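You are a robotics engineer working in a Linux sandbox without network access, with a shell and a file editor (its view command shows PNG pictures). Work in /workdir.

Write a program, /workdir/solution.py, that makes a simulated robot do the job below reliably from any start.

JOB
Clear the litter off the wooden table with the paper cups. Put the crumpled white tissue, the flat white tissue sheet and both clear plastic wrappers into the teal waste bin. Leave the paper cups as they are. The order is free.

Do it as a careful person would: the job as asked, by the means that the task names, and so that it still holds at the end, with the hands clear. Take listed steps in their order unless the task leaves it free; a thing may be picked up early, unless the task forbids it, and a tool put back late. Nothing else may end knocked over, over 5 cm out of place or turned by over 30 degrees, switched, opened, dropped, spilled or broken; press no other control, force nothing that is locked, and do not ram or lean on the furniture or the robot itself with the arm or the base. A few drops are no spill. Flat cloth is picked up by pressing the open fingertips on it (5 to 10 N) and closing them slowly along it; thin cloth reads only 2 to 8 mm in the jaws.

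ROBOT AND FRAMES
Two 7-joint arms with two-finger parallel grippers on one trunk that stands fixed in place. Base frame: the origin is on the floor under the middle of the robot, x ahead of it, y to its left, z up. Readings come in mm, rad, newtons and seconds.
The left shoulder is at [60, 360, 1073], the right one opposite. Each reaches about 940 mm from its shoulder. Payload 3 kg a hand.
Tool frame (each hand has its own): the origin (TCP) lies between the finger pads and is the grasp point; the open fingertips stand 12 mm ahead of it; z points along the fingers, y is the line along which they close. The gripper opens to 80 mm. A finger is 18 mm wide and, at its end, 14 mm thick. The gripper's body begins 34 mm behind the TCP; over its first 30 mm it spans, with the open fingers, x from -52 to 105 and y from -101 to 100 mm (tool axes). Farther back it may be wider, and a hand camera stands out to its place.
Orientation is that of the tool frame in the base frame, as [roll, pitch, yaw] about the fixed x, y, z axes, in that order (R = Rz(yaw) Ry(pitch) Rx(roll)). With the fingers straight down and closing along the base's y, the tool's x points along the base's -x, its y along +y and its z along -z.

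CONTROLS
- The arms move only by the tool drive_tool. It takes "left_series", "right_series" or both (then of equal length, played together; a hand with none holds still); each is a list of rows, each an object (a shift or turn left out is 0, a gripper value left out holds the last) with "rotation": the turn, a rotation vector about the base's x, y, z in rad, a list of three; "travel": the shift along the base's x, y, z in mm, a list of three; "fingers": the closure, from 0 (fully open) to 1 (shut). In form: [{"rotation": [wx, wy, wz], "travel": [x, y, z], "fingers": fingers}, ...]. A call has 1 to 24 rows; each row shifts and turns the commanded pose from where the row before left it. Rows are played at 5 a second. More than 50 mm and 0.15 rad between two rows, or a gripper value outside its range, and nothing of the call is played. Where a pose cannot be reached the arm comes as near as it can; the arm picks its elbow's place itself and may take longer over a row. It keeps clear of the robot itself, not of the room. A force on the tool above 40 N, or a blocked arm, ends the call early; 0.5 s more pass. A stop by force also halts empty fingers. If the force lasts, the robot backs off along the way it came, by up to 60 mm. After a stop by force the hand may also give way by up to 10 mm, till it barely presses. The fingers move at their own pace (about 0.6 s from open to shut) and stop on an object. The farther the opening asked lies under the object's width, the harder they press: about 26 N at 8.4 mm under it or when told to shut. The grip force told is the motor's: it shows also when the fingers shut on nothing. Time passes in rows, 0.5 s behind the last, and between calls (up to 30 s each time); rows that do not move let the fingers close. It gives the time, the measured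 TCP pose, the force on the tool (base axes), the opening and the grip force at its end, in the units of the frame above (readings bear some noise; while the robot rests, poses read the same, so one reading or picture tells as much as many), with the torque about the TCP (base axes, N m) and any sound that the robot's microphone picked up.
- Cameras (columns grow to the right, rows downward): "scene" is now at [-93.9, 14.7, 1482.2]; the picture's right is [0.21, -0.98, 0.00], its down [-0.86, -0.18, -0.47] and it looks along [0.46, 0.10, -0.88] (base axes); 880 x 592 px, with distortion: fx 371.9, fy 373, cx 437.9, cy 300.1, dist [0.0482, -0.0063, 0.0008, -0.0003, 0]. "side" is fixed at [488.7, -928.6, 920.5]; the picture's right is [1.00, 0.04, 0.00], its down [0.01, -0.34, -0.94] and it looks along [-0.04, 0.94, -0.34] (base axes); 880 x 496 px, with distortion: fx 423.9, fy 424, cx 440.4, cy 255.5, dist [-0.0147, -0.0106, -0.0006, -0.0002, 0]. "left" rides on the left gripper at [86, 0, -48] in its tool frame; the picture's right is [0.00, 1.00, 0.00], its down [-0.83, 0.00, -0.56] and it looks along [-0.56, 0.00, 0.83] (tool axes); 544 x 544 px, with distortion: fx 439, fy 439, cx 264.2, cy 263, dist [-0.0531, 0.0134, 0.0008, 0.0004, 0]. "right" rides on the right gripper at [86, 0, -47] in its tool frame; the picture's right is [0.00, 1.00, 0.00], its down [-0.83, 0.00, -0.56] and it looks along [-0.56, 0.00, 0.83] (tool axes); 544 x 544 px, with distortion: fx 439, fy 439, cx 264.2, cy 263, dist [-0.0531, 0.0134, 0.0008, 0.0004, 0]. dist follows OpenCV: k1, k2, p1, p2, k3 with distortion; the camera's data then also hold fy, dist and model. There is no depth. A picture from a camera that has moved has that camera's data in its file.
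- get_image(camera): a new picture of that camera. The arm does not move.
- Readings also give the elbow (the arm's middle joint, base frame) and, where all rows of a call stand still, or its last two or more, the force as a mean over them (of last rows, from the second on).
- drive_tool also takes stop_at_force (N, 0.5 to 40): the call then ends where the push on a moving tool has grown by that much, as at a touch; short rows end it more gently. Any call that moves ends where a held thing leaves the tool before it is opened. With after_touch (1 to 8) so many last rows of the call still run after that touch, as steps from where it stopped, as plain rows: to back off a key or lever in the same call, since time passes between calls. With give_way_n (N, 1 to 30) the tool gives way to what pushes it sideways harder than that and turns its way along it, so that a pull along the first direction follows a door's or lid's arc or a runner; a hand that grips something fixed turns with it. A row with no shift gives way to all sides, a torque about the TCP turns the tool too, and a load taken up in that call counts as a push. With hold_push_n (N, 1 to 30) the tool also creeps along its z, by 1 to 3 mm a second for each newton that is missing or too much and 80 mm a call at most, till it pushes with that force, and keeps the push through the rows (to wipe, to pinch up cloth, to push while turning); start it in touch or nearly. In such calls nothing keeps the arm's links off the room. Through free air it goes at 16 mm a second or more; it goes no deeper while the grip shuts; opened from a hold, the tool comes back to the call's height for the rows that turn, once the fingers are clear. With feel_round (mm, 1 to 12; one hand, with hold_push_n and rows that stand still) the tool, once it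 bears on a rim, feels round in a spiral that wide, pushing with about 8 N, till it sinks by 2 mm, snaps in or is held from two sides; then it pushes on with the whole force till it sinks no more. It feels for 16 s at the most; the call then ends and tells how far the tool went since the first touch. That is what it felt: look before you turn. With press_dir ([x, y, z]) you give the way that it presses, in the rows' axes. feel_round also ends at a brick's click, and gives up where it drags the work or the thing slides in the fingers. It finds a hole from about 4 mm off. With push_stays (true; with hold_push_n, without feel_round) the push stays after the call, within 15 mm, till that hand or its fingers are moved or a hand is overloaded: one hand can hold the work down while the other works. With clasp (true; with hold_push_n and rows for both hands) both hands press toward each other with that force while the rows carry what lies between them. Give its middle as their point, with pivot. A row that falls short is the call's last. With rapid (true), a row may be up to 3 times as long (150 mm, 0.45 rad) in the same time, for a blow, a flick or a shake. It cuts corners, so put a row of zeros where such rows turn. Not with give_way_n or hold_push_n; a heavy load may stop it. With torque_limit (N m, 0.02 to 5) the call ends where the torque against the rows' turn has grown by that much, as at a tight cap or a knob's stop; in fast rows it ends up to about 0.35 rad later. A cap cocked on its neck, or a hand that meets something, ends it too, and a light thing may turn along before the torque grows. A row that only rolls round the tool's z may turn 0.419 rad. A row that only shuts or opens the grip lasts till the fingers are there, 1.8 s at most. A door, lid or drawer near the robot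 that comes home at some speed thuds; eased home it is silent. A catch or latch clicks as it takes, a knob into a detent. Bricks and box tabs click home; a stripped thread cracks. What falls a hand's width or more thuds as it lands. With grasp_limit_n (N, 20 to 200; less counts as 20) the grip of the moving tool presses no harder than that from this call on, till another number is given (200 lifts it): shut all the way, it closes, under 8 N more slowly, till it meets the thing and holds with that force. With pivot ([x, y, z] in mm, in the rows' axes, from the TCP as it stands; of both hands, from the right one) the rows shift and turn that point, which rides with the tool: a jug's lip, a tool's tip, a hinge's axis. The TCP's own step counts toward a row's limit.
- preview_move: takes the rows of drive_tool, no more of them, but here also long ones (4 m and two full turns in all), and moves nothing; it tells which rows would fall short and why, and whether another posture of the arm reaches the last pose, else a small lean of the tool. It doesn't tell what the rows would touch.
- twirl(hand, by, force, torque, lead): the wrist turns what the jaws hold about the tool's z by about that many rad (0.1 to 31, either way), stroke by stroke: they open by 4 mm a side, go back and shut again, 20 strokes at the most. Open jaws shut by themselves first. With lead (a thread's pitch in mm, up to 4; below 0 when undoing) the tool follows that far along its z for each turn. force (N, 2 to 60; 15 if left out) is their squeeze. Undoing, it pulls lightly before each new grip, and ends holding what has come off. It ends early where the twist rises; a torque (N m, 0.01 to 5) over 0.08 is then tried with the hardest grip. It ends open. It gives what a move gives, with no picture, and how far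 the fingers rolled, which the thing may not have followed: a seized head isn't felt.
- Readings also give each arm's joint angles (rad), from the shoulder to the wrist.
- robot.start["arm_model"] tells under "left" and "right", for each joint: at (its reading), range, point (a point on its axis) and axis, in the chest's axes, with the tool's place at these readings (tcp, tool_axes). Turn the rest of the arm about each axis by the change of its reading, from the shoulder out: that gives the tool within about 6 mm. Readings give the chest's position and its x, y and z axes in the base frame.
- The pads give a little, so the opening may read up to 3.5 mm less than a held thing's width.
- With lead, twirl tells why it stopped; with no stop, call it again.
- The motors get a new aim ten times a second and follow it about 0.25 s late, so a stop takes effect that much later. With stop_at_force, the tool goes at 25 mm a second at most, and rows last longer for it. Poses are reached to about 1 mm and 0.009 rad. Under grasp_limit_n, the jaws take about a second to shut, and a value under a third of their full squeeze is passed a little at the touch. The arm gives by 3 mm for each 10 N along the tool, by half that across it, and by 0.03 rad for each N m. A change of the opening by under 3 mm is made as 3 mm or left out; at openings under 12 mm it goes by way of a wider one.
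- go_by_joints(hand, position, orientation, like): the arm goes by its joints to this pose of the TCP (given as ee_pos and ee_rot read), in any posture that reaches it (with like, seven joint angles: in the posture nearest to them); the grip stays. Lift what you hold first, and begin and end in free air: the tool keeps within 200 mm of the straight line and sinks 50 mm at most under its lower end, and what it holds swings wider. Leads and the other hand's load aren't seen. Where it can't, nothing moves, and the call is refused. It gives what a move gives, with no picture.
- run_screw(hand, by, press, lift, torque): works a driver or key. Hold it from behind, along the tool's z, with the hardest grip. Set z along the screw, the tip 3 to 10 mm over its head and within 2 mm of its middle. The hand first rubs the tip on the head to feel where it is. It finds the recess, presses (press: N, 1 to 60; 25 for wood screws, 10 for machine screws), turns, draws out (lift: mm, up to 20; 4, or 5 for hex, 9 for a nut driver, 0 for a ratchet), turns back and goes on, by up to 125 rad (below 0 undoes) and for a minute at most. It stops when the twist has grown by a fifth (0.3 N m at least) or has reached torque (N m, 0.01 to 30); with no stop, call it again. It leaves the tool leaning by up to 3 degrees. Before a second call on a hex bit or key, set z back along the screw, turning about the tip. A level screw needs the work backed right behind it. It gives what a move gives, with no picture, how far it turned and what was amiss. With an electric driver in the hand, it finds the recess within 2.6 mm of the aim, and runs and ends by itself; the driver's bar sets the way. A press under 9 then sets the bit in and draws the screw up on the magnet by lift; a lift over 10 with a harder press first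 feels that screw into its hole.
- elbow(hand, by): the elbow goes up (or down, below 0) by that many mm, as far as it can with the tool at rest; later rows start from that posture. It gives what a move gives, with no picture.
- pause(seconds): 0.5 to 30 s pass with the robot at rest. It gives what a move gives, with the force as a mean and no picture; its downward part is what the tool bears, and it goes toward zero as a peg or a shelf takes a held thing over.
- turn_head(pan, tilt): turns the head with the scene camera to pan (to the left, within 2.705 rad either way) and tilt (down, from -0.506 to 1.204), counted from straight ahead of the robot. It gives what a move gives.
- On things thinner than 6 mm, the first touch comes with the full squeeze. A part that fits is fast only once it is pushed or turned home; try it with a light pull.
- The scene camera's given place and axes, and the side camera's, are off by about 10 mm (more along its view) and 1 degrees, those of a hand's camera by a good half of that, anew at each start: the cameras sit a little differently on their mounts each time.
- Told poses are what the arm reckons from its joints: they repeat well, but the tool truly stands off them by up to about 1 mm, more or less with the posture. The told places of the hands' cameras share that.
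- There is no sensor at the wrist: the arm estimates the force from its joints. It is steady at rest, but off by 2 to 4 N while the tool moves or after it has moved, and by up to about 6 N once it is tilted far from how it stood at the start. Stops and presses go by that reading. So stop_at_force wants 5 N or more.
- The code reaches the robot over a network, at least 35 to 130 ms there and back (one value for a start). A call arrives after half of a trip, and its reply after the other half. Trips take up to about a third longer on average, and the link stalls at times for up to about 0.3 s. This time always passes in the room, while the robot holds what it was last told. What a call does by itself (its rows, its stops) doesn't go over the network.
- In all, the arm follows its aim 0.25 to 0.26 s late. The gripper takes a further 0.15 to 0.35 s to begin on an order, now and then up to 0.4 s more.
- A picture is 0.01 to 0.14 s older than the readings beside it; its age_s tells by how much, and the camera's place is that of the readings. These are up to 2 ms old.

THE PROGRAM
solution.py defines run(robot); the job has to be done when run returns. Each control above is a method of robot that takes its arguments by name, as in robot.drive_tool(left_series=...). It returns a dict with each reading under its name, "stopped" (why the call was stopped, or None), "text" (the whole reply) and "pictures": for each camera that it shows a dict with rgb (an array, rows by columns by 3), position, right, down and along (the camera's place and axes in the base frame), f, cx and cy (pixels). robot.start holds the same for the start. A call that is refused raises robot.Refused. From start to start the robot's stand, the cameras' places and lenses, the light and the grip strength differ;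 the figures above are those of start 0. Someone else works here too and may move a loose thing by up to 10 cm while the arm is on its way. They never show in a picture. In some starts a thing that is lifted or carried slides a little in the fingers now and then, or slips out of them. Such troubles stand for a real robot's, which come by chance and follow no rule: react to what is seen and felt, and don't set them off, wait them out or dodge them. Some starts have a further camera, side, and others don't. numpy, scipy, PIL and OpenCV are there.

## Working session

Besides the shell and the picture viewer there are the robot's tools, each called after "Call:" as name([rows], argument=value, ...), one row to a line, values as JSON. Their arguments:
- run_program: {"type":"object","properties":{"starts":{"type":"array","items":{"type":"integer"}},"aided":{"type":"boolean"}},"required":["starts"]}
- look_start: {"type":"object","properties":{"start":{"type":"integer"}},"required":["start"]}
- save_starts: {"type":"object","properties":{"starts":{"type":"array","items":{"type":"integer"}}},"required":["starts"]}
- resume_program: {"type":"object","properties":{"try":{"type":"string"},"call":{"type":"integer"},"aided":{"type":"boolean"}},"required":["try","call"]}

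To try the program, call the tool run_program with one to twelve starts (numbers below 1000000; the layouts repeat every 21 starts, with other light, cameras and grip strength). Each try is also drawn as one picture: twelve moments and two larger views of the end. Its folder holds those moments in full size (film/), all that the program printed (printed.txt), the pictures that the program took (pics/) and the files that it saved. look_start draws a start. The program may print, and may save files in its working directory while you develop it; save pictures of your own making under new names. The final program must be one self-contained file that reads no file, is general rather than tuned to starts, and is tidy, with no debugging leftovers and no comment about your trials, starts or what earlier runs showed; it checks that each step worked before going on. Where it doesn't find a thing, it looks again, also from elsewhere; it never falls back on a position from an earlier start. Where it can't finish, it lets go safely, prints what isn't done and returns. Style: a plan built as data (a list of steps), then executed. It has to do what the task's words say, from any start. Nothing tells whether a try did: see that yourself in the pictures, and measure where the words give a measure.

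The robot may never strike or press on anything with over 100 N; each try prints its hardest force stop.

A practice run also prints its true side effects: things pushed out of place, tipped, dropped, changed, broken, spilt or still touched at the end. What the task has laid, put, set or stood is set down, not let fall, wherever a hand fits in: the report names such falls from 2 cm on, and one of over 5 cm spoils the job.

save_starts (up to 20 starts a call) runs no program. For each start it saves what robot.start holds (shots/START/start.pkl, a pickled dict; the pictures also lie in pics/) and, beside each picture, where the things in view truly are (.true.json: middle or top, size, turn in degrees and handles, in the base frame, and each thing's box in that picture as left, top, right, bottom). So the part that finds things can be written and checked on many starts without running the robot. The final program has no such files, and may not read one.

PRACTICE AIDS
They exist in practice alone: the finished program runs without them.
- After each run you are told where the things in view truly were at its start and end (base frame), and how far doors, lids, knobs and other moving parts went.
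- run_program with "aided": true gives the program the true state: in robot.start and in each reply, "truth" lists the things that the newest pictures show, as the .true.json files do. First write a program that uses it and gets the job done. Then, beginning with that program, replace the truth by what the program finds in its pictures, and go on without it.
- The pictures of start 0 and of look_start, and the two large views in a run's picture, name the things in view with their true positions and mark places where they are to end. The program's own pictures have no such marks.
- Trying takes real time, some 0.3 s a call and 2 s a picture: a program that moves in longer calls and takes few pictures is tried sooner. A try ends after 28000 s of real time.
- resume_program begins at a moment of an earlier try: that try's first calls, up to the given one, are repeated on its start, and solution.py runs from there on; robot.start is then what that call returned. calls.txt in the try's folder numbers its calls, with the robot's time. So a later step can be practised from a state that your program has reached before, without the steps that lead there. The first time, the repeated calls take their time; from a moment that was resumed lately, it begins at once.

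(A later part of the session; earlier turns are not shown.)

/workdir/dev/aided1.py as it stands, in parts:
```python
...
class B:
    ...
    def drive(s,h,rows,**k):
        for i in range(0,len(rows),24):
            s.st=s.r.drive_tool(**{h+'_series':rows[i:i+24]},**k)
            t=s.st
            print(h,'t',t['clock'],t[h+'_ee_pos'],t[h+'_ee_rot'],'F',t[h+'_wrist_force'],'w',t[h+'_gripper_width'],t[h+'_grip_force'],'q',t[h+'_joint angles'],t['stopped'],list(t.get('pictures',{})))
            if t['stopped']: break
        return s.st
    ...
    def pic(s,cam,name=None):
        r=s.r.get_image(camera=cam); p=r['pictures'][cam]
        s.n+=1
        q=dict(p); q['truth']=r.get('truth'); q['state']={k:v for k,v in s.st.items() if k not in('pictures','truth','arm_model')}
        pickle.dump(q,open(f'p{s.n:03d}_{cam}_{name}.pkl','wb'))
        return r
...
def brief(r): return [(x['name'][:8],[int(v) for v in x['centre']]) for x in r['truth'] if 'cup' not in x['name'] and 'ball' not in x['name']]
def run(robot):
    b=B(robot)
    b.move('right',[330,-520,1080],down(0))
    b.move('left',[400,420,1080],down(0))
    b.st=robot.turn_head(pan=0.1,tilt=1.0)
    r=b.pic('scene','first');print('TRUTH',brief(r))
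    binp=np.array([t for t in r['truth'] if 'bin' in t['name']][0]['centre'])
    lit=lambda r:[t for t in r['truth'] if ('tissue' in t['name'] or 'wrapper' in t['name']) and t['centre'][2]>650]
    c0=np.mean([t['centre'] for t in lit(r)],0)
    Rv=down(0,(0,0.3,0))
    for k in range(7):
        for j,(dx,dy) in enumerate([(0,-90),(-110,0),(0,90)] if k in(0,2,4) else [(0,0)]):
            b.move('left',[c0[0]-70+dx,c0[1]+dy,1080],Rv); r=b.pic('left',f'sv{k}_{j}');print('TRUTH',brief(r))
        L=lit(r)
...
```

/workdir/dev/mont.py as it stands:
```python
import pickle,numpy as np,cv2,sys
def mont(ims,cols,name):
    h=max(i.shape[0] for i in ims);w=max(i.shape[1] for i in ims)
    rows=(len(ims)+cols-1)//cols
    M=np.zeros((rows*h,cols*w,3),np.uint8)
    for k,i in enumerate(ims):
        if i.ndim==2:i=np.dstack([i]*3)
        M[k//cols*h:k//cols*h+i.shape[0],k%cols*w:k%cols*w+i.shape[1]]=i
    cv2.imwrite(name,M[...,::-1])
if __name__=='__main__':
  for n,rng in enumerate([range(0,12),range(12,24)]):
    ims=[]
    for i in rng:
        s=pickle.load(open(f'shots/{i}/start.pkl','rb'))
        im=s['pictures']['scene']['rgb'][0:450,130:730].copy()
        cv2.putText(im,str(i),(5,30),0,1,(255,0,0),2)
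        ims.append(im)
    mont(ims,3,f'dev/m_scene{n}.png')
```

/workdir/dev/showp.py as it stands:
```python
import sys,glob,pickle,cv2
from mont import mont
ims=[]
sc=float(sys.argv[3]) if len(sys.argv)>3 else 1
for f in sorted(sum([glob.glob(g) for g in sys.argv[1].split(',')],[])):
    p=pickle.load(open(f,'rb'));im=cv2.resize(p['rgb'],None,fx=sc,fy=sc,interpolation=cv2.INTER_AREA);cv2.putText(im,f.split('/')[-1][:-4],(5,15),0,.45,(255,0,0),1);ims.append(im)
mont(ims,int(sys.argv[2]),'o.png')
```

Call:
run_program(starts=[1,2,3,4,5,6,7,8,9,10,11,12], aided=true)

```text
start 1: the program crashed; ended at 6 s after 4 calls; force stops 0; side effects: none; picture: runs/005_start1/film.png
truly, at the start (base frame, mm): crumpled tissue middle [528.0, 23.0, 726.0]; teal waste bin middle [345.0, -222.0, 165.0], turned -90.0 degrees; clear plastic wrapper middle [541.0, 162.0, 715.0], its own corners [[497.0, 204.0, 724.0], [480.0, 162.0, 711.0], [578.0, 113.0, 718.0], [602.0, 152.0, 716.0]], 79% lying open; tissue sheet middle [651.0, 95.0, 714.0], its own corners [[576.0, 130.0, 711.0], [593.0, 45.0, 722.0], [721.0, 81.0, 720.0], [710.0, 148.0, 710.0]], 90% lying open; clear plastic wrapper middle [695.0, 160.0, 719.0], its own corners [[687.0, 203.0, 726.0], [654.0, 188.0, 725.0], [700.0, 110.0, 722.0], [721.0, 126.0, 713.0]], 73% lying open; paper cup middle [493.0, 364.0, 743.0], turned 153.0 degrees; paper cup middle [495.0, 368.0, 742.0], turned 153.0 degrees; paper cup middle [498.0, 373.0, 742.0], turned 153.0 degrees; paper cup middle [501.0, 378.0, 741.0], turned 153.0 degrees; paper cup middle [646.0, 354.0, 741.0], turned -22.0 degrees; paper cup middle [741.0, 299.0, 743.0], turned 9.0 degrees; paper cup middle [741.0, 305.0, 743.0], turned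 144.0 degrees; paper cup middle [741.0, 310.0, 742.0], turned 144.0 degrees; paper cup middle [741.0, 316.0, 742.0], turned 32.0 degrees; paper cup middle [548.0, 482.0, 758.0], turned -56.0 degrees; paper cup middle [741.0, 321.0, 741.0], turned 9.0 degrees
truly, at the end (base frame, mm): 
right t 2.8 [330.2, -520.4, 1079.5] [3.138, 0.002, -3.14] F [-0.3, 0.8, 0.3] w 79.9 0.1 q [-0.133, -0.819, -0.36, 2.724, -0.274, 1.215, -0.29] None []
left t 4.6 [400.4, 419.9, 1079.9] [-3.138, 0.004, 3.142] F [0.6, -2.1, 0.3] w 79.9 0.0 q [-0.016, -0.66, -0.145, 2.658, -0.094, 1.136, -0.093] None []
TRUTH []
Traceback (most recent call last):
  File "solution.py", line 41, in run
    binp=np.array([t for t in r['truth'] if 'bin' in t['name']][0]['centre'])
                  ~~~~~~~~~~~~~~~~~~~~~~~~~~~~~~~~~~~~~~~~~~~~~^^^
IndexError: list index out of range

start 2: the program crashed; ended at 7 s after 4 calls; force stops 0; side effects: none; picture: runs/005_start2/film.png
truly, at the start (base frame, mm): crumpled tissue middle [528.0, 72.0, 726.0]; teal waste bin middle [345.0, -172.0, 165.0], turned -90.0 degrees; clear plastic wrapper middle [542.0, 212.0, 715.0], its own corners [[497.0, 254.0, 724.0], [480.0, 212.0, 711.0], [578.0, 163.0, 718.0], [602.0, 202.0, 716.0]], 79% lying open; tissue sheet middle [651.0, 145.0, 714.0], its own corners [[576.0, 180.0, 711.0], [593.0, 94.0, 722.0], [721.0, 131.0, 720.0], [710.0, 198.0, 710.0]], 90% lying open; clear plastic wrapper middle [695.0, 210.0, 719.0], its own corners [[687.0, 253.0, 726.0], [654.0, 237.0, 725.0], [700.0, 160.0, 722.0], [721.0, 176.0, 713.0]], 73% lying open; paper cup middle [493.0, 414.0, 743.0], turned 153.0 degrees; paper cup middle [495.0, 418.0, 742.0], turned 153.0 degrees; paper cup middle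 [498.0, 423.0, 742.0], turned 153.0 degrees; paper cup middle [501.0, 428.0, 741.0], turned 153.0 degrees; paper cup middle [646.0, 404.0, 741.0], turned -22.0 degrees; paper cup middle [548.0, 532.0, 758.0], turned -56.0 degrees; paper cup middle [548.0, 532.0, 753.0], turned -56.0 degrees; paper cup middle [655.0, 488.0, 742.0], turned -117.0 degrees; paper cup middle [663.0, 484.0, 742.0], turned 80.0 degrees; paper cup middle [672.0, 481.0, 741.0], turned -145.0 degrees; paper cup middle [741.0, 349.0, 743.0], turned 9.0 degrees
truly, at the end (base frame, mm): 
right t 3.8 [330.3, -520.2, 1081.2] [3.142, 0.0, 3.14] F [-1.9, -0.7, -0.7] w 80.0 0.0 q [-0.204, -0.801, -0.295, 2.723, -0.225, 1.208, -0.33] None []
left t 5.6 [399.8, 419.3, 1079.5] [3.141, 0.002, 3.14] F [-1.8, -0.6, -0.4] w 80.0 0.1 q [-0.084, -0.654, -0.082, 2.66, -0.054, 1.133, -0.129] None []
TRUTH []
Traceback (most recent call last):
  File "solution.py", line 41, in run
    binp=np.array([t for t in r['truth'] if 'bin' in t['name']][0]['centre'])
                  ~~~~~~~~~~~~~~~~~~~~~~~~~~~~~~~~~~~~~~~~~~~~~^^^
IndexError: list index out of range

start 3: the program crashed; ended at 6 s after 4 calls; force stops 0; side effects: none; picture: runs/005_start3/film.png
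truly, at the start (base frame, mm): crumpled tissue middle [578.0, 72.0, 726.0]; teal waste bin middle [395.0, -172.0, 165.0], turned -90.0 degrees; clear plastic wrapper middle [592.0, 212.0, 715.0], its own corners [[547.0, 254.0, 724.0], [530.0, 212.0, 711.0], [628.0, 163.0, 718.0], [652.0, 202.0, 716.0]], 79% lying open; tissue sheet middle [701.0, 145.0, 714.0], its own corners [[626.0, 180.0, 711.0], [643.0, 94.0, 722.0], [771.0, 131.0, 720.0], [760.0, 198.0, 710.0]], 90% lying open; clear plastic wrapper middle [745.0, 210.0, 719.0], its own corners [[737.0, 253.0, 726.0], [704.0, 237.0, 725.0], [750.0, 160.0, 722.0], [771.0, 176.0, 713.0]], 73% lying open; paper cup middle [543.0, 414.0, 743.0], turned 153.0 degrees; paper cup middle [545.0, 418.0, 742.0], turned 153.0 degrees; paper cup middle [548.0, 423.0, 742.0], turned 153.0 degrees; paper cup middle [551.0, 428.0, 741.0], turned 153.0 degrees; paper cup middle [696.0, 404.0, 741.0], turned -22.0 degrees; paper cup middle [598.0, 532.0, 758.0], turned -56.0 degrees; paper cup middle [598.0, 532.0, 753.0], turned -56.0 degrees; paper cup middle [705.0, 488.0, 742.0], turned -117.0 degrees; paper cup middle [713.0, 484.0, 742.0], turned 80.0 degrees; paper cup middle [722.0, 481.0, 741.0], turned -145.0 degrees; paper cup middle [791.0, 349.0, 743.0], turned 9.0 degrees
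truly, at the end (base frame, mm): 
right t 2.8 [329.8, -519.6, 1078.7] [3.137, 0.002, -3.14] F [0.8, 1.3, -1.5] w 79.9 0.1 q [-0.138, -0.819, -0.356, 2.726, -0.269, 1.215, -0.291] None []
left t 4.4 [399.2, 419.8, 1079.9] [-3.14, 0.003, -3.141] F [0.0, 0.1, -0.1] w 79.9 0.0 q [-0.077, -0.66, -0.089, 2.662, -0.058, 1.134, -0.124] None []
TRUTH []
Traceback (most recent call last):
  File "solution.py", line 41, in run
    binp=np.array([t for t in r['truth'] if 'bin' in t['name']][0]['centre'])
                  ~~~~~~~~~~~~~~~~~~~~~~~~~~~~~~~~~~~~~~~~~~~~~^^^
IndexError: list index out of range

start 4: the program crashed; ended at 7 s after 4 calls; force stops 0; side effects: none; picture: runs/005_start4/film.png
truly, at the start (base frame, mm): crumpled tissue middle [528.0, 22.0, 726.0]; teal waste bin middle [345.0, -222.0, 165.0], turned -90.0 degrees; clear plastic wrapper middle [542.0, 162.0, 715.0], its own corners [[497.0, 204.0, 724.0], [480.0, 162.0, 711.0], [578.0, 113.0, 718.0], [602.0, 152.0, 716.0]], 79% lying open; tissue sheet middle [651.0, 95.0, 714.0], its own corners [[576.0, 130.0, 711.0], [593.0, 44.0, 722.0], [721.0, 81.0, 720.0], [710.0, 148.0, 710.0]], 90% lying open; clear plastic wrapper middle [695.0, 160.0, 719.0], its own corners [[687.0, 203.0, 726.0], [654.0, 187.0, 725.0], [700.0, 110.0, 722.0], [721.0, 126.0, 713.0]], 73% lying open; paper cup middle [493.0, 364.0, 743.0], turned 153.0 degrees; paper cup middle [495.0, 368.0, 742.0], turned 153.0 degrees; paper cup middle [498.0, 373.0, 742.0], turned 153.0 degrees; paper cup middle [501.0, 378.0, 741.0], turned 153.0 degrees; paper cup middle [646.0, 354.0, 741.0], turned -22.0 degrees; paper cup middle [741.0, 299.0, 743.0], turned 9.0 degrees; paper cup middle [741.0, 305.0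, 743.0], turned 144.0 degrees; paper cup middle [741.0, 310.0, 742.0], turned 144.0 degrees; paper cup middle [741.0, 315.0, 742.0], turned 32.0 degrees; paper cup middle [741.0, 321.0, 741.0], turned 9.0 degrees; paper cup middle [548.0, 482.0, 758.0], turned -56.0 degrees
truly, at the end (base frame, mm): 
right t 3.5 [330.4, -519.3, 1080.3] [-3.142, 0.002, -3.141] F [0.7, 1.8, -2.0] w 80.0 0.1 q [-0.19, -0.806, -0.305, 2.726, -0.234, 1.206, -0.321] None []
left t 5.5 [400.1, 419.9, 1079.5] [-3.138, 0.002, 3.142] F [0.5, 0.2, 0.6] w 80.0 0.1 q [-0.005, -0.66, -0.155, 2.66, -0.101, 1.136, -0.087] None []
TRUTH []
Traceback (most recent call last):
  File "solution.py", line 41, in run
    binp=np.array([t for t in r['truth'] if 'bin' in t['name']][0]['centre'])
                  ~~~~~~~~~~~~~~~~~~~~~~~~~~~~~~~~~~~~~~~~~~~~~^^^
IndexError: list index out of range

start 5: the program crashed; ended at 7 s after 4 calls; force stops 0; side effects: none; picture: runs/005_start5/film.png
truly, at the start (base frame, mm): crumpled tissue middle [528.0, 73.0, 726.0]; teal waste bin middle [345.0, -172.0, 165.0], turned -90.0 degrees; clear plastic wrapper middle [541.0, 212.0, 715.0], its own corners [[497.0, 254.0, 724.0], [480.0, 212.0, 711.0], [578.0, 163.0, 718.0], [602.0, 202.0, 716.0]], 79% lying open; tissue sheet middle [651.0, 145.0, 714.0], its own corners [[576.0, 180.0, 711.0], [593.0, 95.0, 722.0], [721.0, 131.0, 720.0], [710.0, 198.0, 710.0]], 90% lying open; clear plastic wrapper middle [695.0, 210.0, 719.0], its own corners [[687.0, 253.0, 726.0], [654.0, 238.0, 725.0], [700.0, 160.0, 722.0], [721.0, 176.0, 713.0]], 73% lying open; paper cup middle [493.0, 414.0, 743.0], turned 153.0 degrees; paper cup middle [495.0, 418.0, 742.0], turned 153.0 degrees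; paper cup middle [498.0, 423.0, 742.0], turned 153.0 degrees; paper cup middle [501.0, 428.0, 741.0], turned 153.0 degrees; paper cup middle [646.0, 404.0, 741.0], turned -22.0 degrees; paper cup middle [548.0, 532.0, 758.0], turned -56.0 degrees; paper cup middle [548.0, 532.0, 753.0], turned -56.0 degrees; paper cup middle [655.0, 488.0, 742.0], turned -117.0 degrees; paper cup middle [663.0, 484.0, 742.0], turned 80.0 degrees; paper cup middle [671.0, 481.0, 741.0], turned -145.0 degrees; paper cup middle [680.0, 554.0, 795.0], turned -175.0 degrees
truly, at the end (base frame, mm): 
right t 3.6 [331.4, -519.6, 1080.0] [-3.141, 0.0, 3.14] F [-1.2, 0.7, 2.2] w 79.9 0.1 q [-0.182, -0.803, -0.311, 2.723, -0.237, 1.206, -0.314] None []
left t 5.3 [399.2, 419.9, 1079.7] [3.142, 0.003, 3.142] F [-0.3, 0.1, 0.0] w 79.9 0.0 q [-0.11, -0.658, -0.059, 2.663, -0.038, 1.133, -0.141] None []
TRUTH []
Traceback (most recent call last):
  File "solution.py", line 41, in run
    binp=np.array([t for t in r['truth'] if 'bin' in t['name']][0]['centre'])
                  ~~~~~~~~~~~~~~~~~~~~~~~~~~~~~~~~~~~~~~~~~~~~~^^^
IndexError: list index out of range

start 6: the program crashed; ended at 6 s after 4 calls; force stops 0; side effects: none; picture: runs/005_start6/film.png
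truly, at the start (base frame, mm): crumpled tissue middle [578.0, 72.0, 726.0]; teal waste bin middle [395.0, -172.0, 165.0], turned -90.0 degrees; clear plastic wrapper middle [592.0, 212.0, 715.0], its own corners [[547.0, 254.0, 724.0], [530.0, 212.0, 711.0], [628.0, 163.0, 718.0], [652.0, 202.0, 716.0]], 79% lying open; tissue sheet middle [701.0, 145.0, 714.0], its own corners [[626.0, 180.0, 711.0], [643.0, 94.0, 722.0], [771.0, 131.0, 720.0], [760.0, 198.0, 710.0]], 90% lying open; clear plastic wrapper middle [745.0, 210.0, 719.0], its own corners [[737.0, 253.0, 726.0], [704.0, 237.0, 725.0], [750.0, 160.0, 722.0], [771.0, 176.0, 713.0]], 73% lying open; paper cup middle [543.0, 414.0, 743.0], turned 153.0 degrees; paper cup middle [545.0, 418.0, 742.0], turned 153.0 degrees; paper cup middle [548.0, 423.0, 742.0], turned 153.0 degrees; paper cup middle [551.0, 428.0, 741.0], turned 153.0 degrees; paper cup middle [598.0, 532.0, 758.0], turned -56.0 degrees; paper cup middle [598.0, 532.0, 753.0], turned -56.0 degrees; paper cup middle [696.0, 404.0, 741.0], turned -22.0 degrees; paper cup middle [705.0, 488.0, 742.0], turned -117.0 degrees; paper cup middle [713.0, 484.0, 742.0], turned 80.0 degrees; paper cup middle [730.0, 554.0, 795.0], turned -175.0 degrees; paper cup middle [722.0, 481.0, 741.0], turned -145.0 degrees
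truly, at the end (base frame, mm): 
right t 3.2 [329.6, -519.8, 1079.9] [3.136, 0.002, -3.141] F [-0.4, 0.0, -1.9] w 80.0 0.0 q [-0.019, -0.857, -0.456, 2.717, -0.353, 1.246, -0.213] None []
left t 4.9 [399.9, 420.2, 1079.6] [-3.141, 0.002, -3.142] F [-1.3, -1.9, 0.0] w 80.0 0.1 q [-0.126, -0.651, -0.045, 2.66, -0.03, 1.131, -0.148] None []
TRUTH []
Traceback (most recent call last):
  File "solution.py", line 41, in run
    binp=np.array([t for t in r['truth'] if 'bin' in t['name']][0]['centre'])
                  ~~~~~~~~~~~~~~~~~~~~~~~~~~~~~~~~~~~~~~~~~~~~~^^^
IndexError: list index out of range

start 7: the program crashed; ended at 6 s after 4 calls; force stops 0; side effects: none; picture: runs/005_start7/film.png
truly, at the start (base frame, mm): crumpled tissue middle [528.0, 22.0, 726.0]; teal waste bin middle [345.0, -222.0, 165.0], turned -90.0 degrees; clear plastic wrapper middle [542.0, 162.0, 715.0], its own corners [[497.0, 204.0, 724.0], [480.0, 162.0, 711.0], [578.0, 113.0, 718.0], [602.0, 152.0, 716.0]], 79% lying open; tissue sheet middle [651.0, 95.0, 714.0], its own corners [[576.0, 130.0, 711.0], [593.0, 44.0, 722.0], [721.0, 81.0, 720.0], [710.0, 148.0, 710.0]], 90% lying open; clear plastic wrapper middle [695.0, 160.0, 719.0], its own corners [[687.0, 203.0, 726.0], [654.0, 187.0, 725.0], [700.0, 110.0, 722.0], [721.0, 126.0, 713.0]], 73% lying open; paper cup middle [646.0, 354.0, 741.0], turned -22.0 degrees; paper cup middle [493.0, 364.0, 743.0], turned 153.0 degrees; paper cup middle [495.0, 368.0, 742.0], turned 153.0 degrees; paper cup middle [498.0, 373.0, 742.0], turned 153.0 degrees; paper cup middle [501.0, 378.0, 741.0], turned 153.0 degrees; paper cup middle [655.0, 438.0, 742.0], turned -117.0 degrees; paper cup middle [680.0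, 504.0, 795.0], turned -175.0 degrees; paper cup middle [663.0, 434.0, 742.0], turned 80.0 degrees; paper cup middle [548.0, 482.0, 758.0], turned -56.0 degrees; paper cup middle [672.0, 431.0, 741.0], turned -145.0 degrees; paper cup middle [681.0, 509.0, 794.0], turned -74.0 degrees
truly, at the end (base frame, mm): 
right t 2.6 [329.1, -520.3, 1079.2] [3.138, 0.002, -3.14] F [1.8, 0.6, -0.2] w 80.1 0.0 q [-0.178, -0.813, -0.323, 2.728, -0.244, 1.21, -0.316] None []
left t 4.3 [399.8, 419.3, 1079.4] [-3.14, 0.004, 3.14] F [1.8, -0.4, -1.1] w 80.1 0.1 q [-0.035, -0.66, -0.127, 2.662, -0.084, 1.134, -0.101] None []
TRUTH []
Traceback (most recent call last):
  File "solution.py", line 41, in run
    binp=np.array([t for t in r['truth'] if 'bin' in t['name']][0]['centre'])
                  ~~~~~~~~~~~~~~~~~~~~~~~~~~~~~~~~~~~~~~~~~~~~~^^^
IndexError: list index out of range

start 8: the program crashed; ended at 6 s after 4 calls; force stops 0; side effects: none; picture: runs/005_start8/film.png
truly, at the start (base frame, mm): crumpled tissue middle [528.0, 73.0, 726.0]; teal waste bin middle [345.0, -172.0, 165.0], turned -90.0 degrees; clear plastic wrapper middle [541.0, 212.0, 715.0], its own corners [[497.0, 254.0, 724.0], [480.0, 212.0, 711.0], [578.0, 163.0, 718.0], [602.0, 202.0, 716.0]], 79% lying open; tissue sheet middle [651.0, 145.0, 714.0], its own corners [[576.0, 180.0, 711.0], [593.0, 95.0, 722.0], [721.0, 131.0, 720.0], [710.0, 198.0, 710.0]], 90% lying open; clear plastic wrapper middle [695.0, 210.0, 719.0], its own corners [[687.0, 253.0, 726.0], [654.0, 238.0, 725.0], [700.0, 160.0, 722.0], [721.0, 176.0, 713.0]], 73% lying open; paper cup middle [493.0, 414.0, 743.0], turned 153.0 degrees; paper cup middle [495.0, 418.0, 742.0], turned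 153.0 degrees; paper cup middle [498.0, 423.0, 742.0], turned 153.0 degrees; paper cup middle [501.0, 428.0, 741.0], turned 153.0 degrees; paper cup middle [548.0, 532.0, 758.0], turned -56.0 degrees; paper cup middle [548.0, 532.0, 753.0], turned -56.0 degrees; paper cup middle [646.0, 404.0, 741.0], turned -22.0 degrees; paper cup middle [655.0, 488.0, 742.0], turned -117.0 degrees; paper cup middle [663.0, 484.0, 742.0], turned 80.0 degrees; paper cup middle [671.0, 481.0, 741.0], turned -145.0 degrees; paper cup middle [535.0, 616.0, 764.0], turned -33.0 degrees
truly, at the end (base frame, mm): 
right t 3.2 [329.3, -520.3, 1079.8] [3.138, 0.003, -3.141] F [0.5, -0.9, -0.9] w 80.0 0.1 q [-0.15, -0.819, -0.346, 2.726, -0.262, 1.213, -0.298] None []
left t 4.5 [399.6, 420.0, 1080.3] [-3.14, 0.0, 3.138] F [0.6, -0.5, -1.7] w 80.0 0.0 q [-0.079, -0.654, -0.089, 2.658, -0.058, 1.136, -0.129] None []
TRUTH []
Traceback (most recent call last):
  File "solution.py", line 41, in run
    binp=np.array([t for t in r['truth'] if 'bin' in t['name']][0]['centre'])
                  ~~~~~~~~~~~~~~~~~~~~~~~~~~~~~~~~~~~~~~~~~~~~~^^^
IndexError: list index out of range

start 9: the program crashed; ended at 6 s after 4 calls; force stops 0; side effects: none; picture: runs/005_start9/film.png
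truly, at the start (base frame, mm): crumpled tissue middle [528.0, 23.0, 726.0]; teal waste bin middle [345.0, -222.0, 165.0], turned -90.0 degrees; clear plastic wrapper middle [541.0, 162.0, 715.0], its own corners [[497.0, 204.0, 724.0], [480.0, 162.0, 711.0], [578.0, 113.0, 718.0], [602.0, 152.0, 716.0]], 79% lying open; tissue sheet middle [651.0, 95.0, 714.0], its own corners [[576.0, 130.0, 711.0], [593.0, 45.0, 722.0], [721.0, 81.0, 720.0], [710.0, 148.0, 710.0]], 90% lying open; clear plastic wrapper middle [695.0, 160.0, 719.0], its own corners [[687.0, 203.0, 726.0], [654.0, 188.0, 725.0], [700.0, 110.0, 722.0], [721.0, 126.0, 713.0]], 73% lying open; paper cup middle [493.0, 364.0, 743.0], turned 153.0 degrees; paper cup middle [495.0, 368.0, 742.0], turned 153.0 degrees; paper cup middle [498.0, 373.0, 742.0], turned 153.0 degrees; paper cup middle [501.0, 378.0, 741.0], turned 153.0 degrees; paper cup middle [646.0, 354.0, 741.0], turned -22.0 degrees; paper cup middle [548.0, 482.0, 758.0], turned -56.0 degrees; paper cup middle [548.0, 482.0, 753.0], turned -56.0 degrees; paper cup middle [655.0, 438.0, 742.0], turned -117.0 degrees; paper cup middle [663.0, 434.0, 742.0], turned 80.0 degrees; paper cup middle [671.0, 431.0, 741.0], turned -145.0 degrees; paper cup middle [741.0, 299.0, 743.0], turned 9.0 degrees
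truly, at the end (base frame, mm): 
right t 2.8 [329.5, -520.0, 1079.5] [3.136, 0.001, -3.14] F [0.7, 1.2, 0.2] w 80.1 0.0 q [-0.14, -0.82, -0.354, 2.726, -0.269, 1.215, -0.293] None []
left t 4.6 [399.8, 420.2, 1079.0] [-3.14, 0.002, 3.14] F [0.1, -1.8, -1.0] w 80.1 0.0 q [-0.049, -0.656, -0.115, 2.66, -0.075, 1.133, -0.112] None []
TRUTH []
Traceback (most recent call last):
  File "solution.py", line 41, in run
    binp=np.array([t for t in r['truth'] if 'bin' in t['name']][0]['centre'])
                  ~~~~~~~~~~~~~~~~~~~~~~~~~~~~~~~~~~~~~~~~~~~~~^^^
IndexError: list index out of range

start 10: the program crashed; ended at 6 s after 4 calls; force stops 0; side effects: none; picture: runs/005_start10/film.png
truly, at the start (base frame, mm): crumpled tissue middle [528.0, 73.0, 726.0]; teal waste bin middle [345.0, -172.0, 165.0], turned -90.0 degrees; clear plastic wrapper middle [541.0, 212.0, 715.0], its own corners [[497.0, 254.0, 724.0], [480.0, 212.0, 711.0], [578.0, 163.0, 718.0], [602.0, 202.0, 716.0]], 79% lying open; tissue sheet middle [651.0, 145.0, 714.0], its own corners [[576.0, 180.0, 711.0], [593.0, 95.0, 722.0], [721.0, 131.0, 720.0], [710.0, 198.0, 710.0]], 90% lying open; clear plastic wrapper middle [695.0, 210.0, 719.0], its own corners [[687.0, 253.0, 726.0], [654.0, 238.0, 725.0], [700.0, 160.0, 722.0], [721.0, 176.0, 713.0]], 73% lying open; paper cup middle [493.0, 414.0, 743.0], turned 153.0 degrees; paper cup middle [495.0, 418.0, 742.0], turned 153.0 degrees; paper cup middle [498.0, 423.0, 742.0], turned 153.0 degrees; paper cup middle [501.0, 428.0, 741.0], turned 153.0 degrees; paper cup middle [646.0, 404.0, 741.0], turned -22.0 degrees; paper cup middle [548.0, 532.0, 758.0], turned -56.0 degrees; paper cup middle [548.0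, 532.0, 753.0], turned -56.0 degrees; paper cup middle [655.0, 488.0, 742.0], turned -117.0 degrees; paper cup middle [663.0, 484.0, 742.0], turned 80.0 degrees; paper cup middle [680.0, 554.0, 795.0], turned -175.0 degrees; paper cup middle [671.0, 481.0, 741.0], turned -145.0 degrees
truly, at the end (base frame, mm): 
right t 3.2 [330.0, -519.7, 1079.0] [3.138, 0.003, -3.14] F [-3.4, 0.5, -1.2] w 80.0 0.0 q [-0.175, -0.81, -0.323, 2.728, -0.244, 1.206, -0.314] None []
left t 4.5 [399.4, 420.6, 1079.3] [-3.142, 0.003, -3.141] F [0.2, 1.6, 0.0] w 80.0 0.1 q [-0.12, -0.656, -0.052, 2.663, -0.033, 1.131, -0.147] None []
TRUTH []
Traceback (most recent call last):
  File "solution.py", line 41, in run
    binp=np.array([t for t in r['truth'] if 'bin' in t['name']][0]['centre'])
                  ~~~~~~~~~~~~~~~~~~~~~~~~~~~~~~~~~~~~~~~~~~~~~^^^
IndexError: list index out of range

start 11: the program crashed; ended at 7 s after 4 calls; force stops 0; side effects: none; picture: runs/005_start11/film.png
truly, at the start (base frame, mm): crumpled tissue middle [528.0, 72.0, 726.0]; teal waste bin middle [345.0, -172.0, 165.0], turned -90.0 degrees; clear plastic wrapper middle [542.0, 212.0, 715.0], its own corners [[497.0, 254.0, 724.0], [480.0, 212.0, 711.0], [578.0, 163.0, 718.0], [602.0, 202.0, 716.0]], 79% lying open; tissue sheet middle [651.0, 145.0, 714.0], its own corners [[576.0, 180.0, 711.0], [593.0, 94.0, 722.0], [721.0, 131.0, 720.0], [710.0, 198.0, 710.0]], 90% lying open; clear plastic wrapper middle [695.0, 210.0, 719.0], its own corners [[687.0, 253.0, 726.0], [654.0, 237.0, 725.0], [700.0, 160.0, 722.0], [721.0, 176.0, 713.0]], 73% lying open; paper cup middle [493.0, 414.0, 743.0], turned 153.0 degrees; paper cup middle [495.0, 418.0, 742.0], turned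 153.0 degrees; paper cup middle [498.0, 423.0, 742.0], turned 153.0 degrees; paper cup middle [501.0, 428.0, 741.0], turned 153.0 degrees; paper cup middle [548.0, 532.0, 758.0], turned -56.0 degrees; paper cup middle [548.0, 532.0, 753.0], turned -56.0 degrees; paper cup middle [646.0, 404.0, 741.0], turned -22.0 degrees; paper cup middle [655.0, 488.0, 742.0], turned -117.0 degrees; paper cup middle [663.0, 484.0, 742.0], turned 80.0 degrees; paper cup middle [535.0, 616.0, 764.0], turned -33.0 degrees; paper cup middle [672.0, 481.0, 741.0], turned -145.0 degrees
truly, at the end (base frame, mm): 
right t 3.8 [330.9, -520.5, 1079.5] [3.141, 0.0, 3.142] F [0.7, -0.4, -1.2] w 80.0 0.0 q [-0.103, -0.824, -0.382, 2.721, -0.295, 1.222, -0.265] None []
left t 5.2 [399.5, 419.7, 1080.6] [-3.138, 0.002, -3.141] F [-1.9, -0.2, 1.7] w 80.0 0.0 q [-0.091, -0.656, -0.077, 2.658, -0.049, 1.136, -0.133] None []
TRUTH []
Traceback (most recent call last):
  File "solution.py", line 41, in run
    binp=np.array([t for t in r['truth'] if 'bin' in t['name']][0]['centre'])
                  ~~~~~~~~~~~~~~~~~~~~~~~~~~~~~~~~~~~~~~~~~~~~~^^^
IndexError: list index out of range

start 12: the program crashed; ended at 6 s after 4 calls; force stops 0; side effects: none; picture: runs/005_start12/film.png
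truly, at the start (base frame, mm): crumpled tissue middle [528.0, 73.0, 726.0]; teal waste bin middle [345.0, -172.0, 165.0], turned -90.0 degrees; clear plastic wrapper middle [541.0, 212.0, 715.0], its own corners [[497.0, 254.0, 724.0], [480.0, 212.0, 711.0], [578.0, 163.0, 718.0], [602.0, 202.0, 716.0]], 79% lying open; tissue sheet middle [651.0, 145.0, 714.0], its own corners [[576.0, 180.0, 711.0], [593.0, 95.0, 722.0], [721.0, 131.0, 720.0], [710.0, 198.0, 710.0]], 90% lying open; clear plastic wrapper middle [695.0, 210.0, 719.0], its own corners [[687.0, 253.0, 726.0], [654.0, 238.0, 725.0], [700.0, 160.0, 722.0], [721.0, 176.0, 713.0]], 73% lying open; paper cup middle [493.0, 414.0, 743.0], turned 153.0 degrees; paper cup middle [646.0, 404.0, 741.0], turned -22.0 degrees; paper cup middle [495.0, 418.0, 742.0], turned 153.0 degrees; paper cup middle [498.0, 423.0, 742.0], turned 153.0 degrees; paper cup middle [501.0, 428.0, 741.0], turned 153.0 degrees; paper cup middle [655.0, 488.0, 742.0], turned -117.0 degrees; paper cup middle [548.0, 532.0, 758.0], turned -56.0 degrees; paper cup middle [663.0, 484.0, 742.0], turned 80.0 degrees; paper cup middle [671.0, 481.0, 741.0], turned -145.0 degrees; paper cup middle [548.0, 532.0, 753.0], turned -56.0 degrees; paper cup middle [741.0, 349.0, 743.0], turned 9.0 degrees
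truly, at the end (base frame, mm): 
right t 2.8 [329.3, -519.7, 1079.8] [3.138, 0.004, -3.14] F [1.3, -0.6, -2.0] w 80.1 0.0 q [-0.105, -0.833, -0.384, 2.726, -0.293, 1.223, -0.269] None []
left t 4.5 [399.6, 420.0, 1079.6] [-3.14, 0.0, 3.142] F [1.1, -0.9, 0.5] w 80.1 0.0 q [-0.061, -0.656, -0.103, 2.66, -0.068, 1.136, -0.115] None []
TRUTH []
Traceback (most recent call last):
  File "solution.py", line 41, in run
    binp=np.array([t for t in r['truth'] if 'bin' in t['name']][0]['centre'])
                  ~~~~~~~~~~~~~~~~~~~~~~~~~~~~~~~~~~~~~~~~~~~~~^^^
IndexError: list index out of range
```

```bash
cd /workdir/dev; python3 showp.py '../runs/005_start[12]/p*.pkl' 2 0.8
```

```text
(no output)
```

View /workdir/dev/o.png

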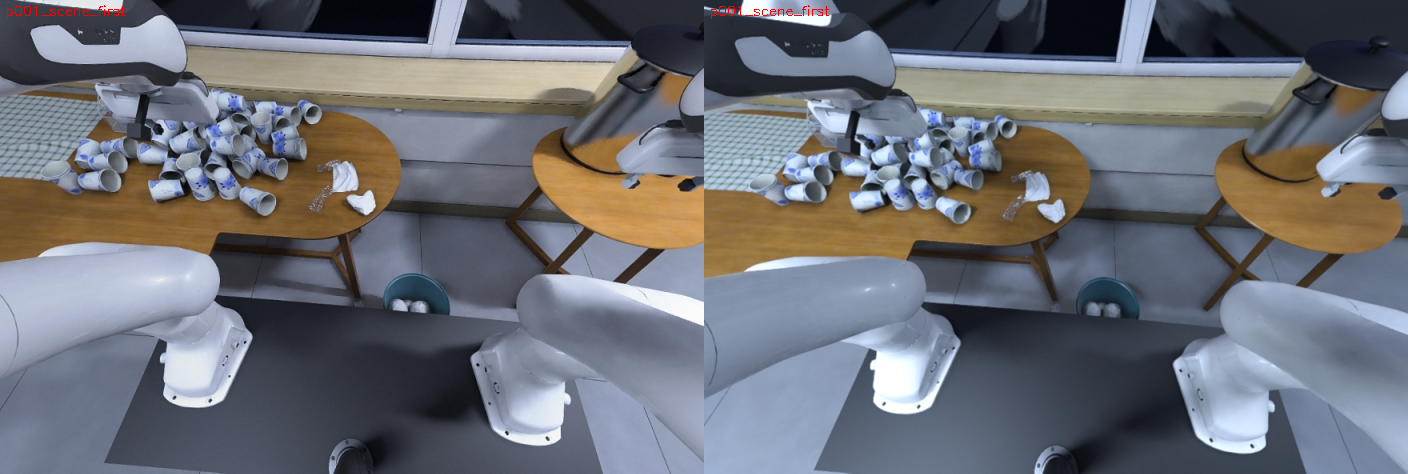

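```bash
cd /workdir; python3 - <<'E'
s=open('solution.py').read()
s=s.replace("r=b.pic('scene','first');print('TRUTH',brief(r))","print(list(b.st.get('pictures',{})),brief(b.st));r=b.pic('scene','first');print('TRUTH',brief(r));r=robot.start")
s=s.replace("print(h,'t',t['clock'],t[h+'_ee_pos'],t[h+'_ee_rot'],'F',t[h+'_wrist_force'],'w',t[h+'_gripper_width'],t[h+'_grip_force'],'q',t[h+'_joint angles'],t['stopped'],list(t.get('pictures',{})))","print(h,'t',t['clock'],t[h+'_ee_pos'],'F',t[h+'_wrist_force'],'w',t[h+'_gripper_width'],t[h+'_grip_force'],t['stopped'])")
s+="    print('.'*2000)\n"
open('solution.py','w').write(s)
E
cp solution.py dev/aided1.py
```

```text
(no output)
```

Call:
run_program(starts=[1,2], aided=true)

```text
start 1: the program ran to its end; ended at 152 s after 95 calls; force stops 0; side effects: none; picture: runs/006_start1/film.png
truly, at the start (base frame, mm): crumpled tissue middle [528.0, 23.0, 726.0]; teal waste bin middle [345.0, -222.0, 165.0], turned -90.0 degrees; clear plastic wrapper middle [541.0, 162.0, 715.0], its own corners [[497.0, 204.0, 724.0], [480.0, 162.0, 711.0], [578.0, 113.0, 718.0], [602.0, 152.0, 716.0]], 79% lying open; tissue sheet middle [651.0, 95.0, 714.0], its own corners [[576.0, 130.0, 711.0], [593.0, 45.0, 722.0], [721.0, 81.0, 720.0], [710.0, 148.0, 710.0]], 90% lying open; clear plastic wrapper middle [695.0, 160.0, 719.0], its own corners [[687.0, 203.0, 726.0], [654.0, 188.0, 725.0], [700.0, 110.0, 722.0], [721.0, 126.0, 713.0]], 73% lying open; paper cup middle [493.0, 364.0, 743.0], turned 153.0 degrees; paper cup middle [495.0, 368.0, 742.0], turned 153.0 degrees; paper cup middle [498.0, 373.0, 742.0], turned 153.0 degrees; paper cup middle [501.0, 378.0, 741.0], turned 153.0 degrees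; paper cup middle [646.0, 354.0, 741.0], turned -22.0 degrees; paper cup middle [741.0, 299.0, 743.0], turned 9.0 degrees; paper cup middle [741.0, 305.0, 743.0], turned 144.0 degrees; paper cup middle [741.0, 310.0, 742.0], turned 144.0 degrees; paper cup middle [741.0, 316.0, 742.0], turned 32.0 degrees; paper cup middle [548.0, 482.0, 758.0], turned -56.0 degrees; paper cup middle [741.0, 321.0, 741.0], turned 9.0 degrees
truly, at the end (base frame, mm): crumpled tissue middle [358.0, -224.0, 201.0]; teal waste bin middle [345.0, -222.0, 165.0], turned -90.0 degrees; clear plastic wrapper middle [329.0, -248.0, 138.0], its own corners [[299.0, -293.0, 149.0], [321.0, -268.0, 175.0], [353.0, -209.0, 148.0], [359.0, -217.0, 114.0]], 22% lying open; tissue sheet middle [370.0, -185.0, 213.0], its own corners [[310.0, -179.0, 201.0], [359.0, -225.0, 251.0], [403.0, -186.0, 188.0], [393.0, -152.0, 194.0]], 34% lying open; clear plastic wrapper middle [337.0, -204.0, 151.0], its own corners [[310.0, -186.0, 165.0], [325.0, -175.0, 139.0], [374.0, -231.0, 137.0], [351.0, -228.0, 175.0]], 29% lying open
-185, 213]), ('clear pl', [337, -204, 151])]
left t 144.6 [533.7, 199.5, 1080.5] F [-0.4, -2.3, 0.1] w 79.9 0.1 None
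TRUTH [('crumpled', [358, -224, 201]), ('teal was', [345, -222, 165]), ('clear pl', [329, -248, 138]), ('tissue s', [370, -185, 213]), ('clear pl', [337, -204, 151])]
left t 147.7 [294.8, -162.2, 900.2] F [1.0, 0.7, -1.3] w 79.9 0.0 None
left t 149.8 [375.3, -220.8, 699.5] F [0.6, -1.9, -1.6] w 79.9 0.1 None
left t 151.7 [375.2, -222.4, 899.9] F [0.4, -1.8, -2.1] w 79.9 0.0 None
................................................................................................................................................................................................................................................................................................................................................................................................................................................................................................................................................................................................................................................................................................................................................................................................................................................................................................................................................................................................................................................................................................................................................................................................................................................................................................................................................................................................................................................................................................................................................................................................................................................................................................................................................................................................................................................................................................................................................................................................................................................................................

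start 2: the program ran to its end; ended at 120 s after 73 calls; force stops 0; side effects: none; picture: runs/006_start2/film.png
truly, at the start (base frame, mm): crumpled tissue middle [528.0, 72.0, 726.0]; teal waste bin middle [345.0, -172.0, 165.0], turned -90.0 degrees; clear plastic wrapper middle [542.0, 212.0, 715.0], its own corners [[497.0, 254.0, 724.0], [480.0, 212.0, 711.0], [578.0, 163.0, 718.0], [602.0, 202.0, 716.0]], 79% lying open; tissue sheet middle [651.0, 145.0, 714.0], its own corners [[576.0, 180.0, 711.0], [593.0, 94.0, 722.0], [721.0, 131.0, 720.0], [710.0, 198.0, 710.0]], 90% lying open; clear plastic wrapper middle [695.0, 210.0, 719.0], its own corners [[687.0, 253.0, 726.0], [654.0, 237.0, 725.0], [700.0, 160.0, 722.0], [721.0, 176.0, 713.0]], 73% lying open; paper cup middle [493.0, 414.0, 743.0], turned 153.0 degrees; paper cup middle [495.0, 418.0, 742.0], turned 153.0 degrees; paper cup middle [498.0, 423.0, 742.0], turned 153.0 degrees; paper cup middle [501.0, 428.0, 741.0], turned 153.0 degrees; paper cup middle [646.0, 404.0, 741.0], turned -22.0 degrees; paper cup middle [548.0, 532.0, 758.0], turned -56.0 degrees; paper cup middle [548.0, 532.0, 753.0], turned -56.0 degrees; paper cup middle [655.0, 488.0, 742.0], turned -117.0 degrees; paper cup middle [663.0, 484.0, 742.0], turned 80.0 degrees; paper cup middle [672.0, 481.0, 741.0], turned -145.0 degrees; paper cup middle [741.0, 349.0, 743.0], turned 9.0 degrees
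truly, at the end (base frame, mm): crumpled tissue middle [325.0, -103.0, 186.0]; teal waste bin middle [345.0, -172.0, 165.0], turned -90.0 degrees; clear plastic wrapper middle [356.0, -174.0, 33.0], its own corners [[320.0, -192.0, 66.0], [360.0, -181.0, 71.0], [378.0, -167.0, 48.0], [393.0, -162.0, 5.0]], 17% lying open; tissue sheet middle [322.0, -185.0, 170.0], its own corners [[252.0, -211.0, 188.0], [319.0, -243.0, 146.0], [371.0, -152.0, 196.0], [307.0, -130.0, 151.0]], 53% lying open; clear plastic wrapper middle [336.0, -173.0, 180.0], its own corners [[339.0, -129.0, 187.0], [313.0, -145.0, 178.0], [325.0, -218.0, 169.0], [344.0, -213.0, 195.0]], 39% lying open
, 900.5] F [-2.4, -0.6, 0.8] w 80.0 0.1 None
left t 111.7 [533.6, 160.4, 1079.8] F [-2.0, -0.1, 1.0] w 80.0 0.1 None
TRUTH [('crumpled', [325, -103, 186]), ('teal was', [345, -172, 165]), ('clear pl', [356, -174, 33]), ('tissue s', [322, -185, 170]), ('clear pl', [336, -173, 180])]
left t 115.5 [295.8, -112.5, 899.8] F [-2.5, 0.1, -0.7] w 80.0 0.0 None
left t 117.5 [374.4, -172.0, 700.2] F [-2.7, -0.3, 1.8] w 80.0 0.1 None
left t 120.0 [375.3, -172.0, 899.2] F [-1.2, -0.6, 0.3] w 80.0 0.1 None
.................................................................................................................................................................................................................................................................................................................................................................................................................................................................................................................................................................................................................................................................................................................................................................................................................................................................................................................................................................................................................................................................................................................................................................................................................................................................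...............................................................................................................................................................................................................................................................................................................................................................................................................................................................................................................................................................................................................................................................................................................................................................................................................
```

```bash
cd /workdir; grep -hE 'TRUTH|MOVED|LOST|=====|leaves|left the' runs/006_start1/printed.txt | uniq | cut -c1-220
```

```text
TRUTH []
TRUTH [('crumpled', [528, 23, 726]), ('teal was', [345, -222, 165]), ('clear pl', [541, 162, 715]), ('tissue s', [651, 95, 714]), ('clear pl', [695, 160, 719])]
===== cl0 [541. 162. 715.] -0.4602839123373088
TRUTH [('crumpled', [528, 23, 726]), ('teal was', [345, -222, 165]), ('clear pl', [541, 162, 715]), ('tissue s', [651, 95, 714]), ('clear pl', [695, 160, 719])]
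TRUTH [('crumpled', [528, 23, 726]), ('teal was', [345, -222, 165]), ('clear pl', [534, 157, 845]), ('tissue s', [651, 95, 714]), ('clear pl', [695, 160, 719])]
TRUTH [('crumpled', [528, 23, 726]), ('teal was', [345, -222, 165]), ('clear pl', [341, -231, 847]), ('tissue s', [651, 95, 714]), ('clear pl', [695, 160, 719])]
TRUTH [('crumpled', [528, 23, 726]), ('teal was', [345, -222, 165]), ('clear pl', [329, -248, 138]), ('tissue s', [651, 95, 714]), ('clear pl', [695, 160, 719])]
===== cl1 [695. 160. 719.] -1.0983939044145208
TRUTH [('crumpled', [528, 23, 726]), ('teal was', [345, -222, 165]), ('clear pl', [329, -248, 138]), ('tissue s', [651, 95, 714]), ('clear pl', [695, 160, 719])]
TRUTH [('crumpled', [528, 23, 726]), ('teal was', [345, -222, 165]), ('clear pl', [329, -248, 138]), ('tissue s', [677, 108, 714]), ('clear pl', [692, 161, 845])]
TRUTH [('crumpled', [528, 23, 726]), ('teal was', [345, -222, 165]), ('clear pl', [329, -248, 138]), ('tissue s', [677, 108, 714]), ('clear pl', [341, -225, 847])]
TRUTH [('crumpled', [528, 23, 726]), ('teal was', [345, -222, 165]), ('clear pl', [329, -248, 138]), ('tissue s', [677, 108, 714]), ('clear pl', [339, -204, 151])]
===== cr2 [528.  23. 726.] 1.2981003721803894
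TRUTH [('crumpled', [528, 23, 726]), ('teal was', [345, -222, 165]), ('clear pl', [329, -248, 138]), ('tissue s', [677, 108, 714]), ('clear pl', [339, -204, 151])]
TRUTH [('crumpled', [532, 35, 859]), ('teal was', [345, -222, 165]), ('clear pl', [329, -248, 138]), ('tissue s', [677, 108, 714]), ('clear pl', [339, -204, 151])]
TRUTH [('crumpled', [357, -223, 859]), ('teal was', [345, -222, 165]), ('clear pl', [329, -248, 138]), ('tissue s', [677, 108, 714]), ('clear pl', [339, -204, 151])]
TRUTH [('crumpled', [358, -224, 201]), ('teal was', [345, -222, 165]), ('clear pl', [329, -248, 138]), ('tissue s', [677, 108, 714]), ('clear pl', [337, -204, 151])]
===== ti3 [677. 108. 714.] -1.395606588422147
TRUTH [('crumpled', [358, -224, 201]), ('teal was', [345, -222, 165]), ('clear pl', [329, -248, 138]), ('tissue s', [677, 108, 714]), ('clear pl', [337, -204, 151])]
TRUTH [('crumpled', [358, -224, 201]), ('teal was', [345, -222, 165]), ('clear pl', [329, -248, 138]), ('tissue s', [674, 108, 837]), ('clear pl', [337, -204, 151])]
TRUTH [('crumpled', [358, -224, 201]), ('teal was', [345, -222, 165]), ('clear pl', [329, -248, 138]), ('tissue s', [346, -224, 840]), ('clear pl', [337, -204, 151])]
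TRUTH [('crumpled', [358, -224, 201]), ('teal was', [345, -222, 165]), ('clear pl', [329, -248, 138]), ('tissue s', [370, -185, 213]), ('clear pl', [337, -204, 151])]
```

```bash
cd /workdir; ls . dev runs; grep -hE 'MOVED|LOST|=====|stopped in' runs/006_start[12]/printed.txt | cut -c1-200; grep -h TRUTH runs/006_start2/printed.txt | uniq | cut -c1-200; cd dev; python3 showp.py '../runs/006_start2/p*_sv[02]*.pkl,../runs/006_start2/p*_bin[AB]*.pkl' 4 0.8
```

```text
.:
dev
pics
runs
shots
solution.py
start0

dev:
aided1.py
geo.py
lib.py
m_scene0.png
m_scene1.png
mont.py
o.png
showp.py
summ.py

runs:
003_start0
004_start0
005_start1
005_start10
005_start11
005_start12
005_start2
005_start3
005_start4
005_start5
005_start6
005_start7
005_start8
005_start9
006_start1
006_start2
===== cl0 [541. 162. 715.] -0.4602839123373088
left t 22.6 [540.9, 162.1, 722.4] F [0.7, -1.7, -0.2] w 64.0 0.0 stopped in row 13 (left hand): the force on the tool changed by as much as was asked; the commanded pose now lies on the row's line, as
===== cl1 [695. 160. 719.] -1.0983939044145208
left t 54.4 [694.9, 160.7, 723.4] F [0.5, -1.3, -0.2] w 64.4 0.0 stopped in row 12 (left hand): the force on the tool changed by as much as was asked; the commanded pose now lies on the row's line, as
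===== cr2 [528.  23. 726.] 1.2981003721803894
left t 89.5 [527.4, 22.5, 723.0] F [1.1, -1.4, 1.4] w 79.9 0.0 stopped in row 13 (left hand): the force on the tool changed by as much as was asked; the commanded pose now lies on the row's line, as f
===== ti3 [677. 108. 714.] -1.395606588422147
left t 119.2 [677.5, 107.6, 723.5] F [0.4, -2.1, -0.3] w 64.0 0.1 stopped in row 12 (left hand): the force on the tool changed by as much as was asked; the commanded pose now lies on the row's line, a
===== cl0 [542. 212. 715.] -0.4602839123373088
left t 20.8 [541.9, 212.4, 722.4] F [-1.9, -0.3, -0.2] w 64.0 0.1 stopped in row 13 (left hand): the force on the tool changed by as much as was asked; the commanded pose now lies on the row's line, a
===== cl1 [695. 210. 719.] -1.0978372101634264
left t 55.4 [694.8, 210.5, 723.3] F [-1.6, -0.1, 1.4] w 64.0 0.0 stopped in row 12 (left hand): the force on the tool changed by as much as was asked; the commanded pose now lies on the row's line, as
===== cr2 [528.  72. 726.] 1.2981003721803894
left t 90.5 [528.1, 71.5, 722.1] F [-1.8, 0.2, 1.0] w 80.0 0.1 stopped in row 13 (left hand): the force on the tool changed by as much as was asked; the commanded pose now lies on the row's line, as f
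TRUTH []
TRUTH [('crumpled', [528, 72, 726]), ('teal was', [345, -172, 165]), ('clear pl', [542, 212, 715]), ('tissue s', [651, 145, 714]), ('clear pl', [695, 210, 719])]
TRUTH [('crumpled', [528, 72, 726]), ('teal was', [345, -172, 165]), ('clear pl', [536, 209, 846]), ('tissue s', [651, 145, 714]), ('clear pl', [695, 210, 719])]
TRUTH [('crumpled', [528, 72, 726]), ('teal was', [345, -172, 165]), ('clear pl', [343, -177, 846]), ('tissue s', [651, 145, 714]), ('clear pl', [695, 210, 719])]
TRUTH [('crumpled', [528, 72, 726]), ('teal was', [345, -172, 165]), ('clear pl', [355, -174, 33]), ('tissue s', [651, 145, 714]), ('clear pl', [695, 210, 719])]
TRUTH [('crumpled', [528, 72, 726]), ('teal was', [345, -172, 165]), ('clear pl', [355, -174, 33]), ('tissue s', [699, 195, 786]), ('clear pl', [693, 210, 846])]
TRUTH [('crumpled', [528, 72, 726]), ('teal was', [345, -172, 165]), ('clear pl', [355, -174, 33]), ('tissue s', [364, -171, 787]), ('clear pl', [345, -174, 848])]
TRUTH [('crumpled', [528, 72, 726]), ('teal was', [345, -172, 165]), ('clear pl', [355, -174, 33]), ('tissue s', [323, -187, 173]), ('clear pl', [340, -171, 187])]
TRUTH [('crumpled', [528, 77, 863]), ('teal was', [345, -172, 165]), ('clear pl', [355, -174, 33]), ('tissue s', [323, -187, 173]), ('clear pl', [340, -171, 187])]
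TRUTH [('crumpled', [349, -170, 863]), ('teal was', [345, -172, 165]), ('clear pl', [355, -174, 33]), ('tissue s', [323, -187, 173]), ('clear pl', [340, -171, 187])]
TRUTH [('crumpled', [325, -103, 186]), ('teal was', [345, -172, 165]), ('clear pl', [356, -174, 33]), ('tissue s', [322, -185, 170]), ('clear pl', [336, -173, 180])]
```

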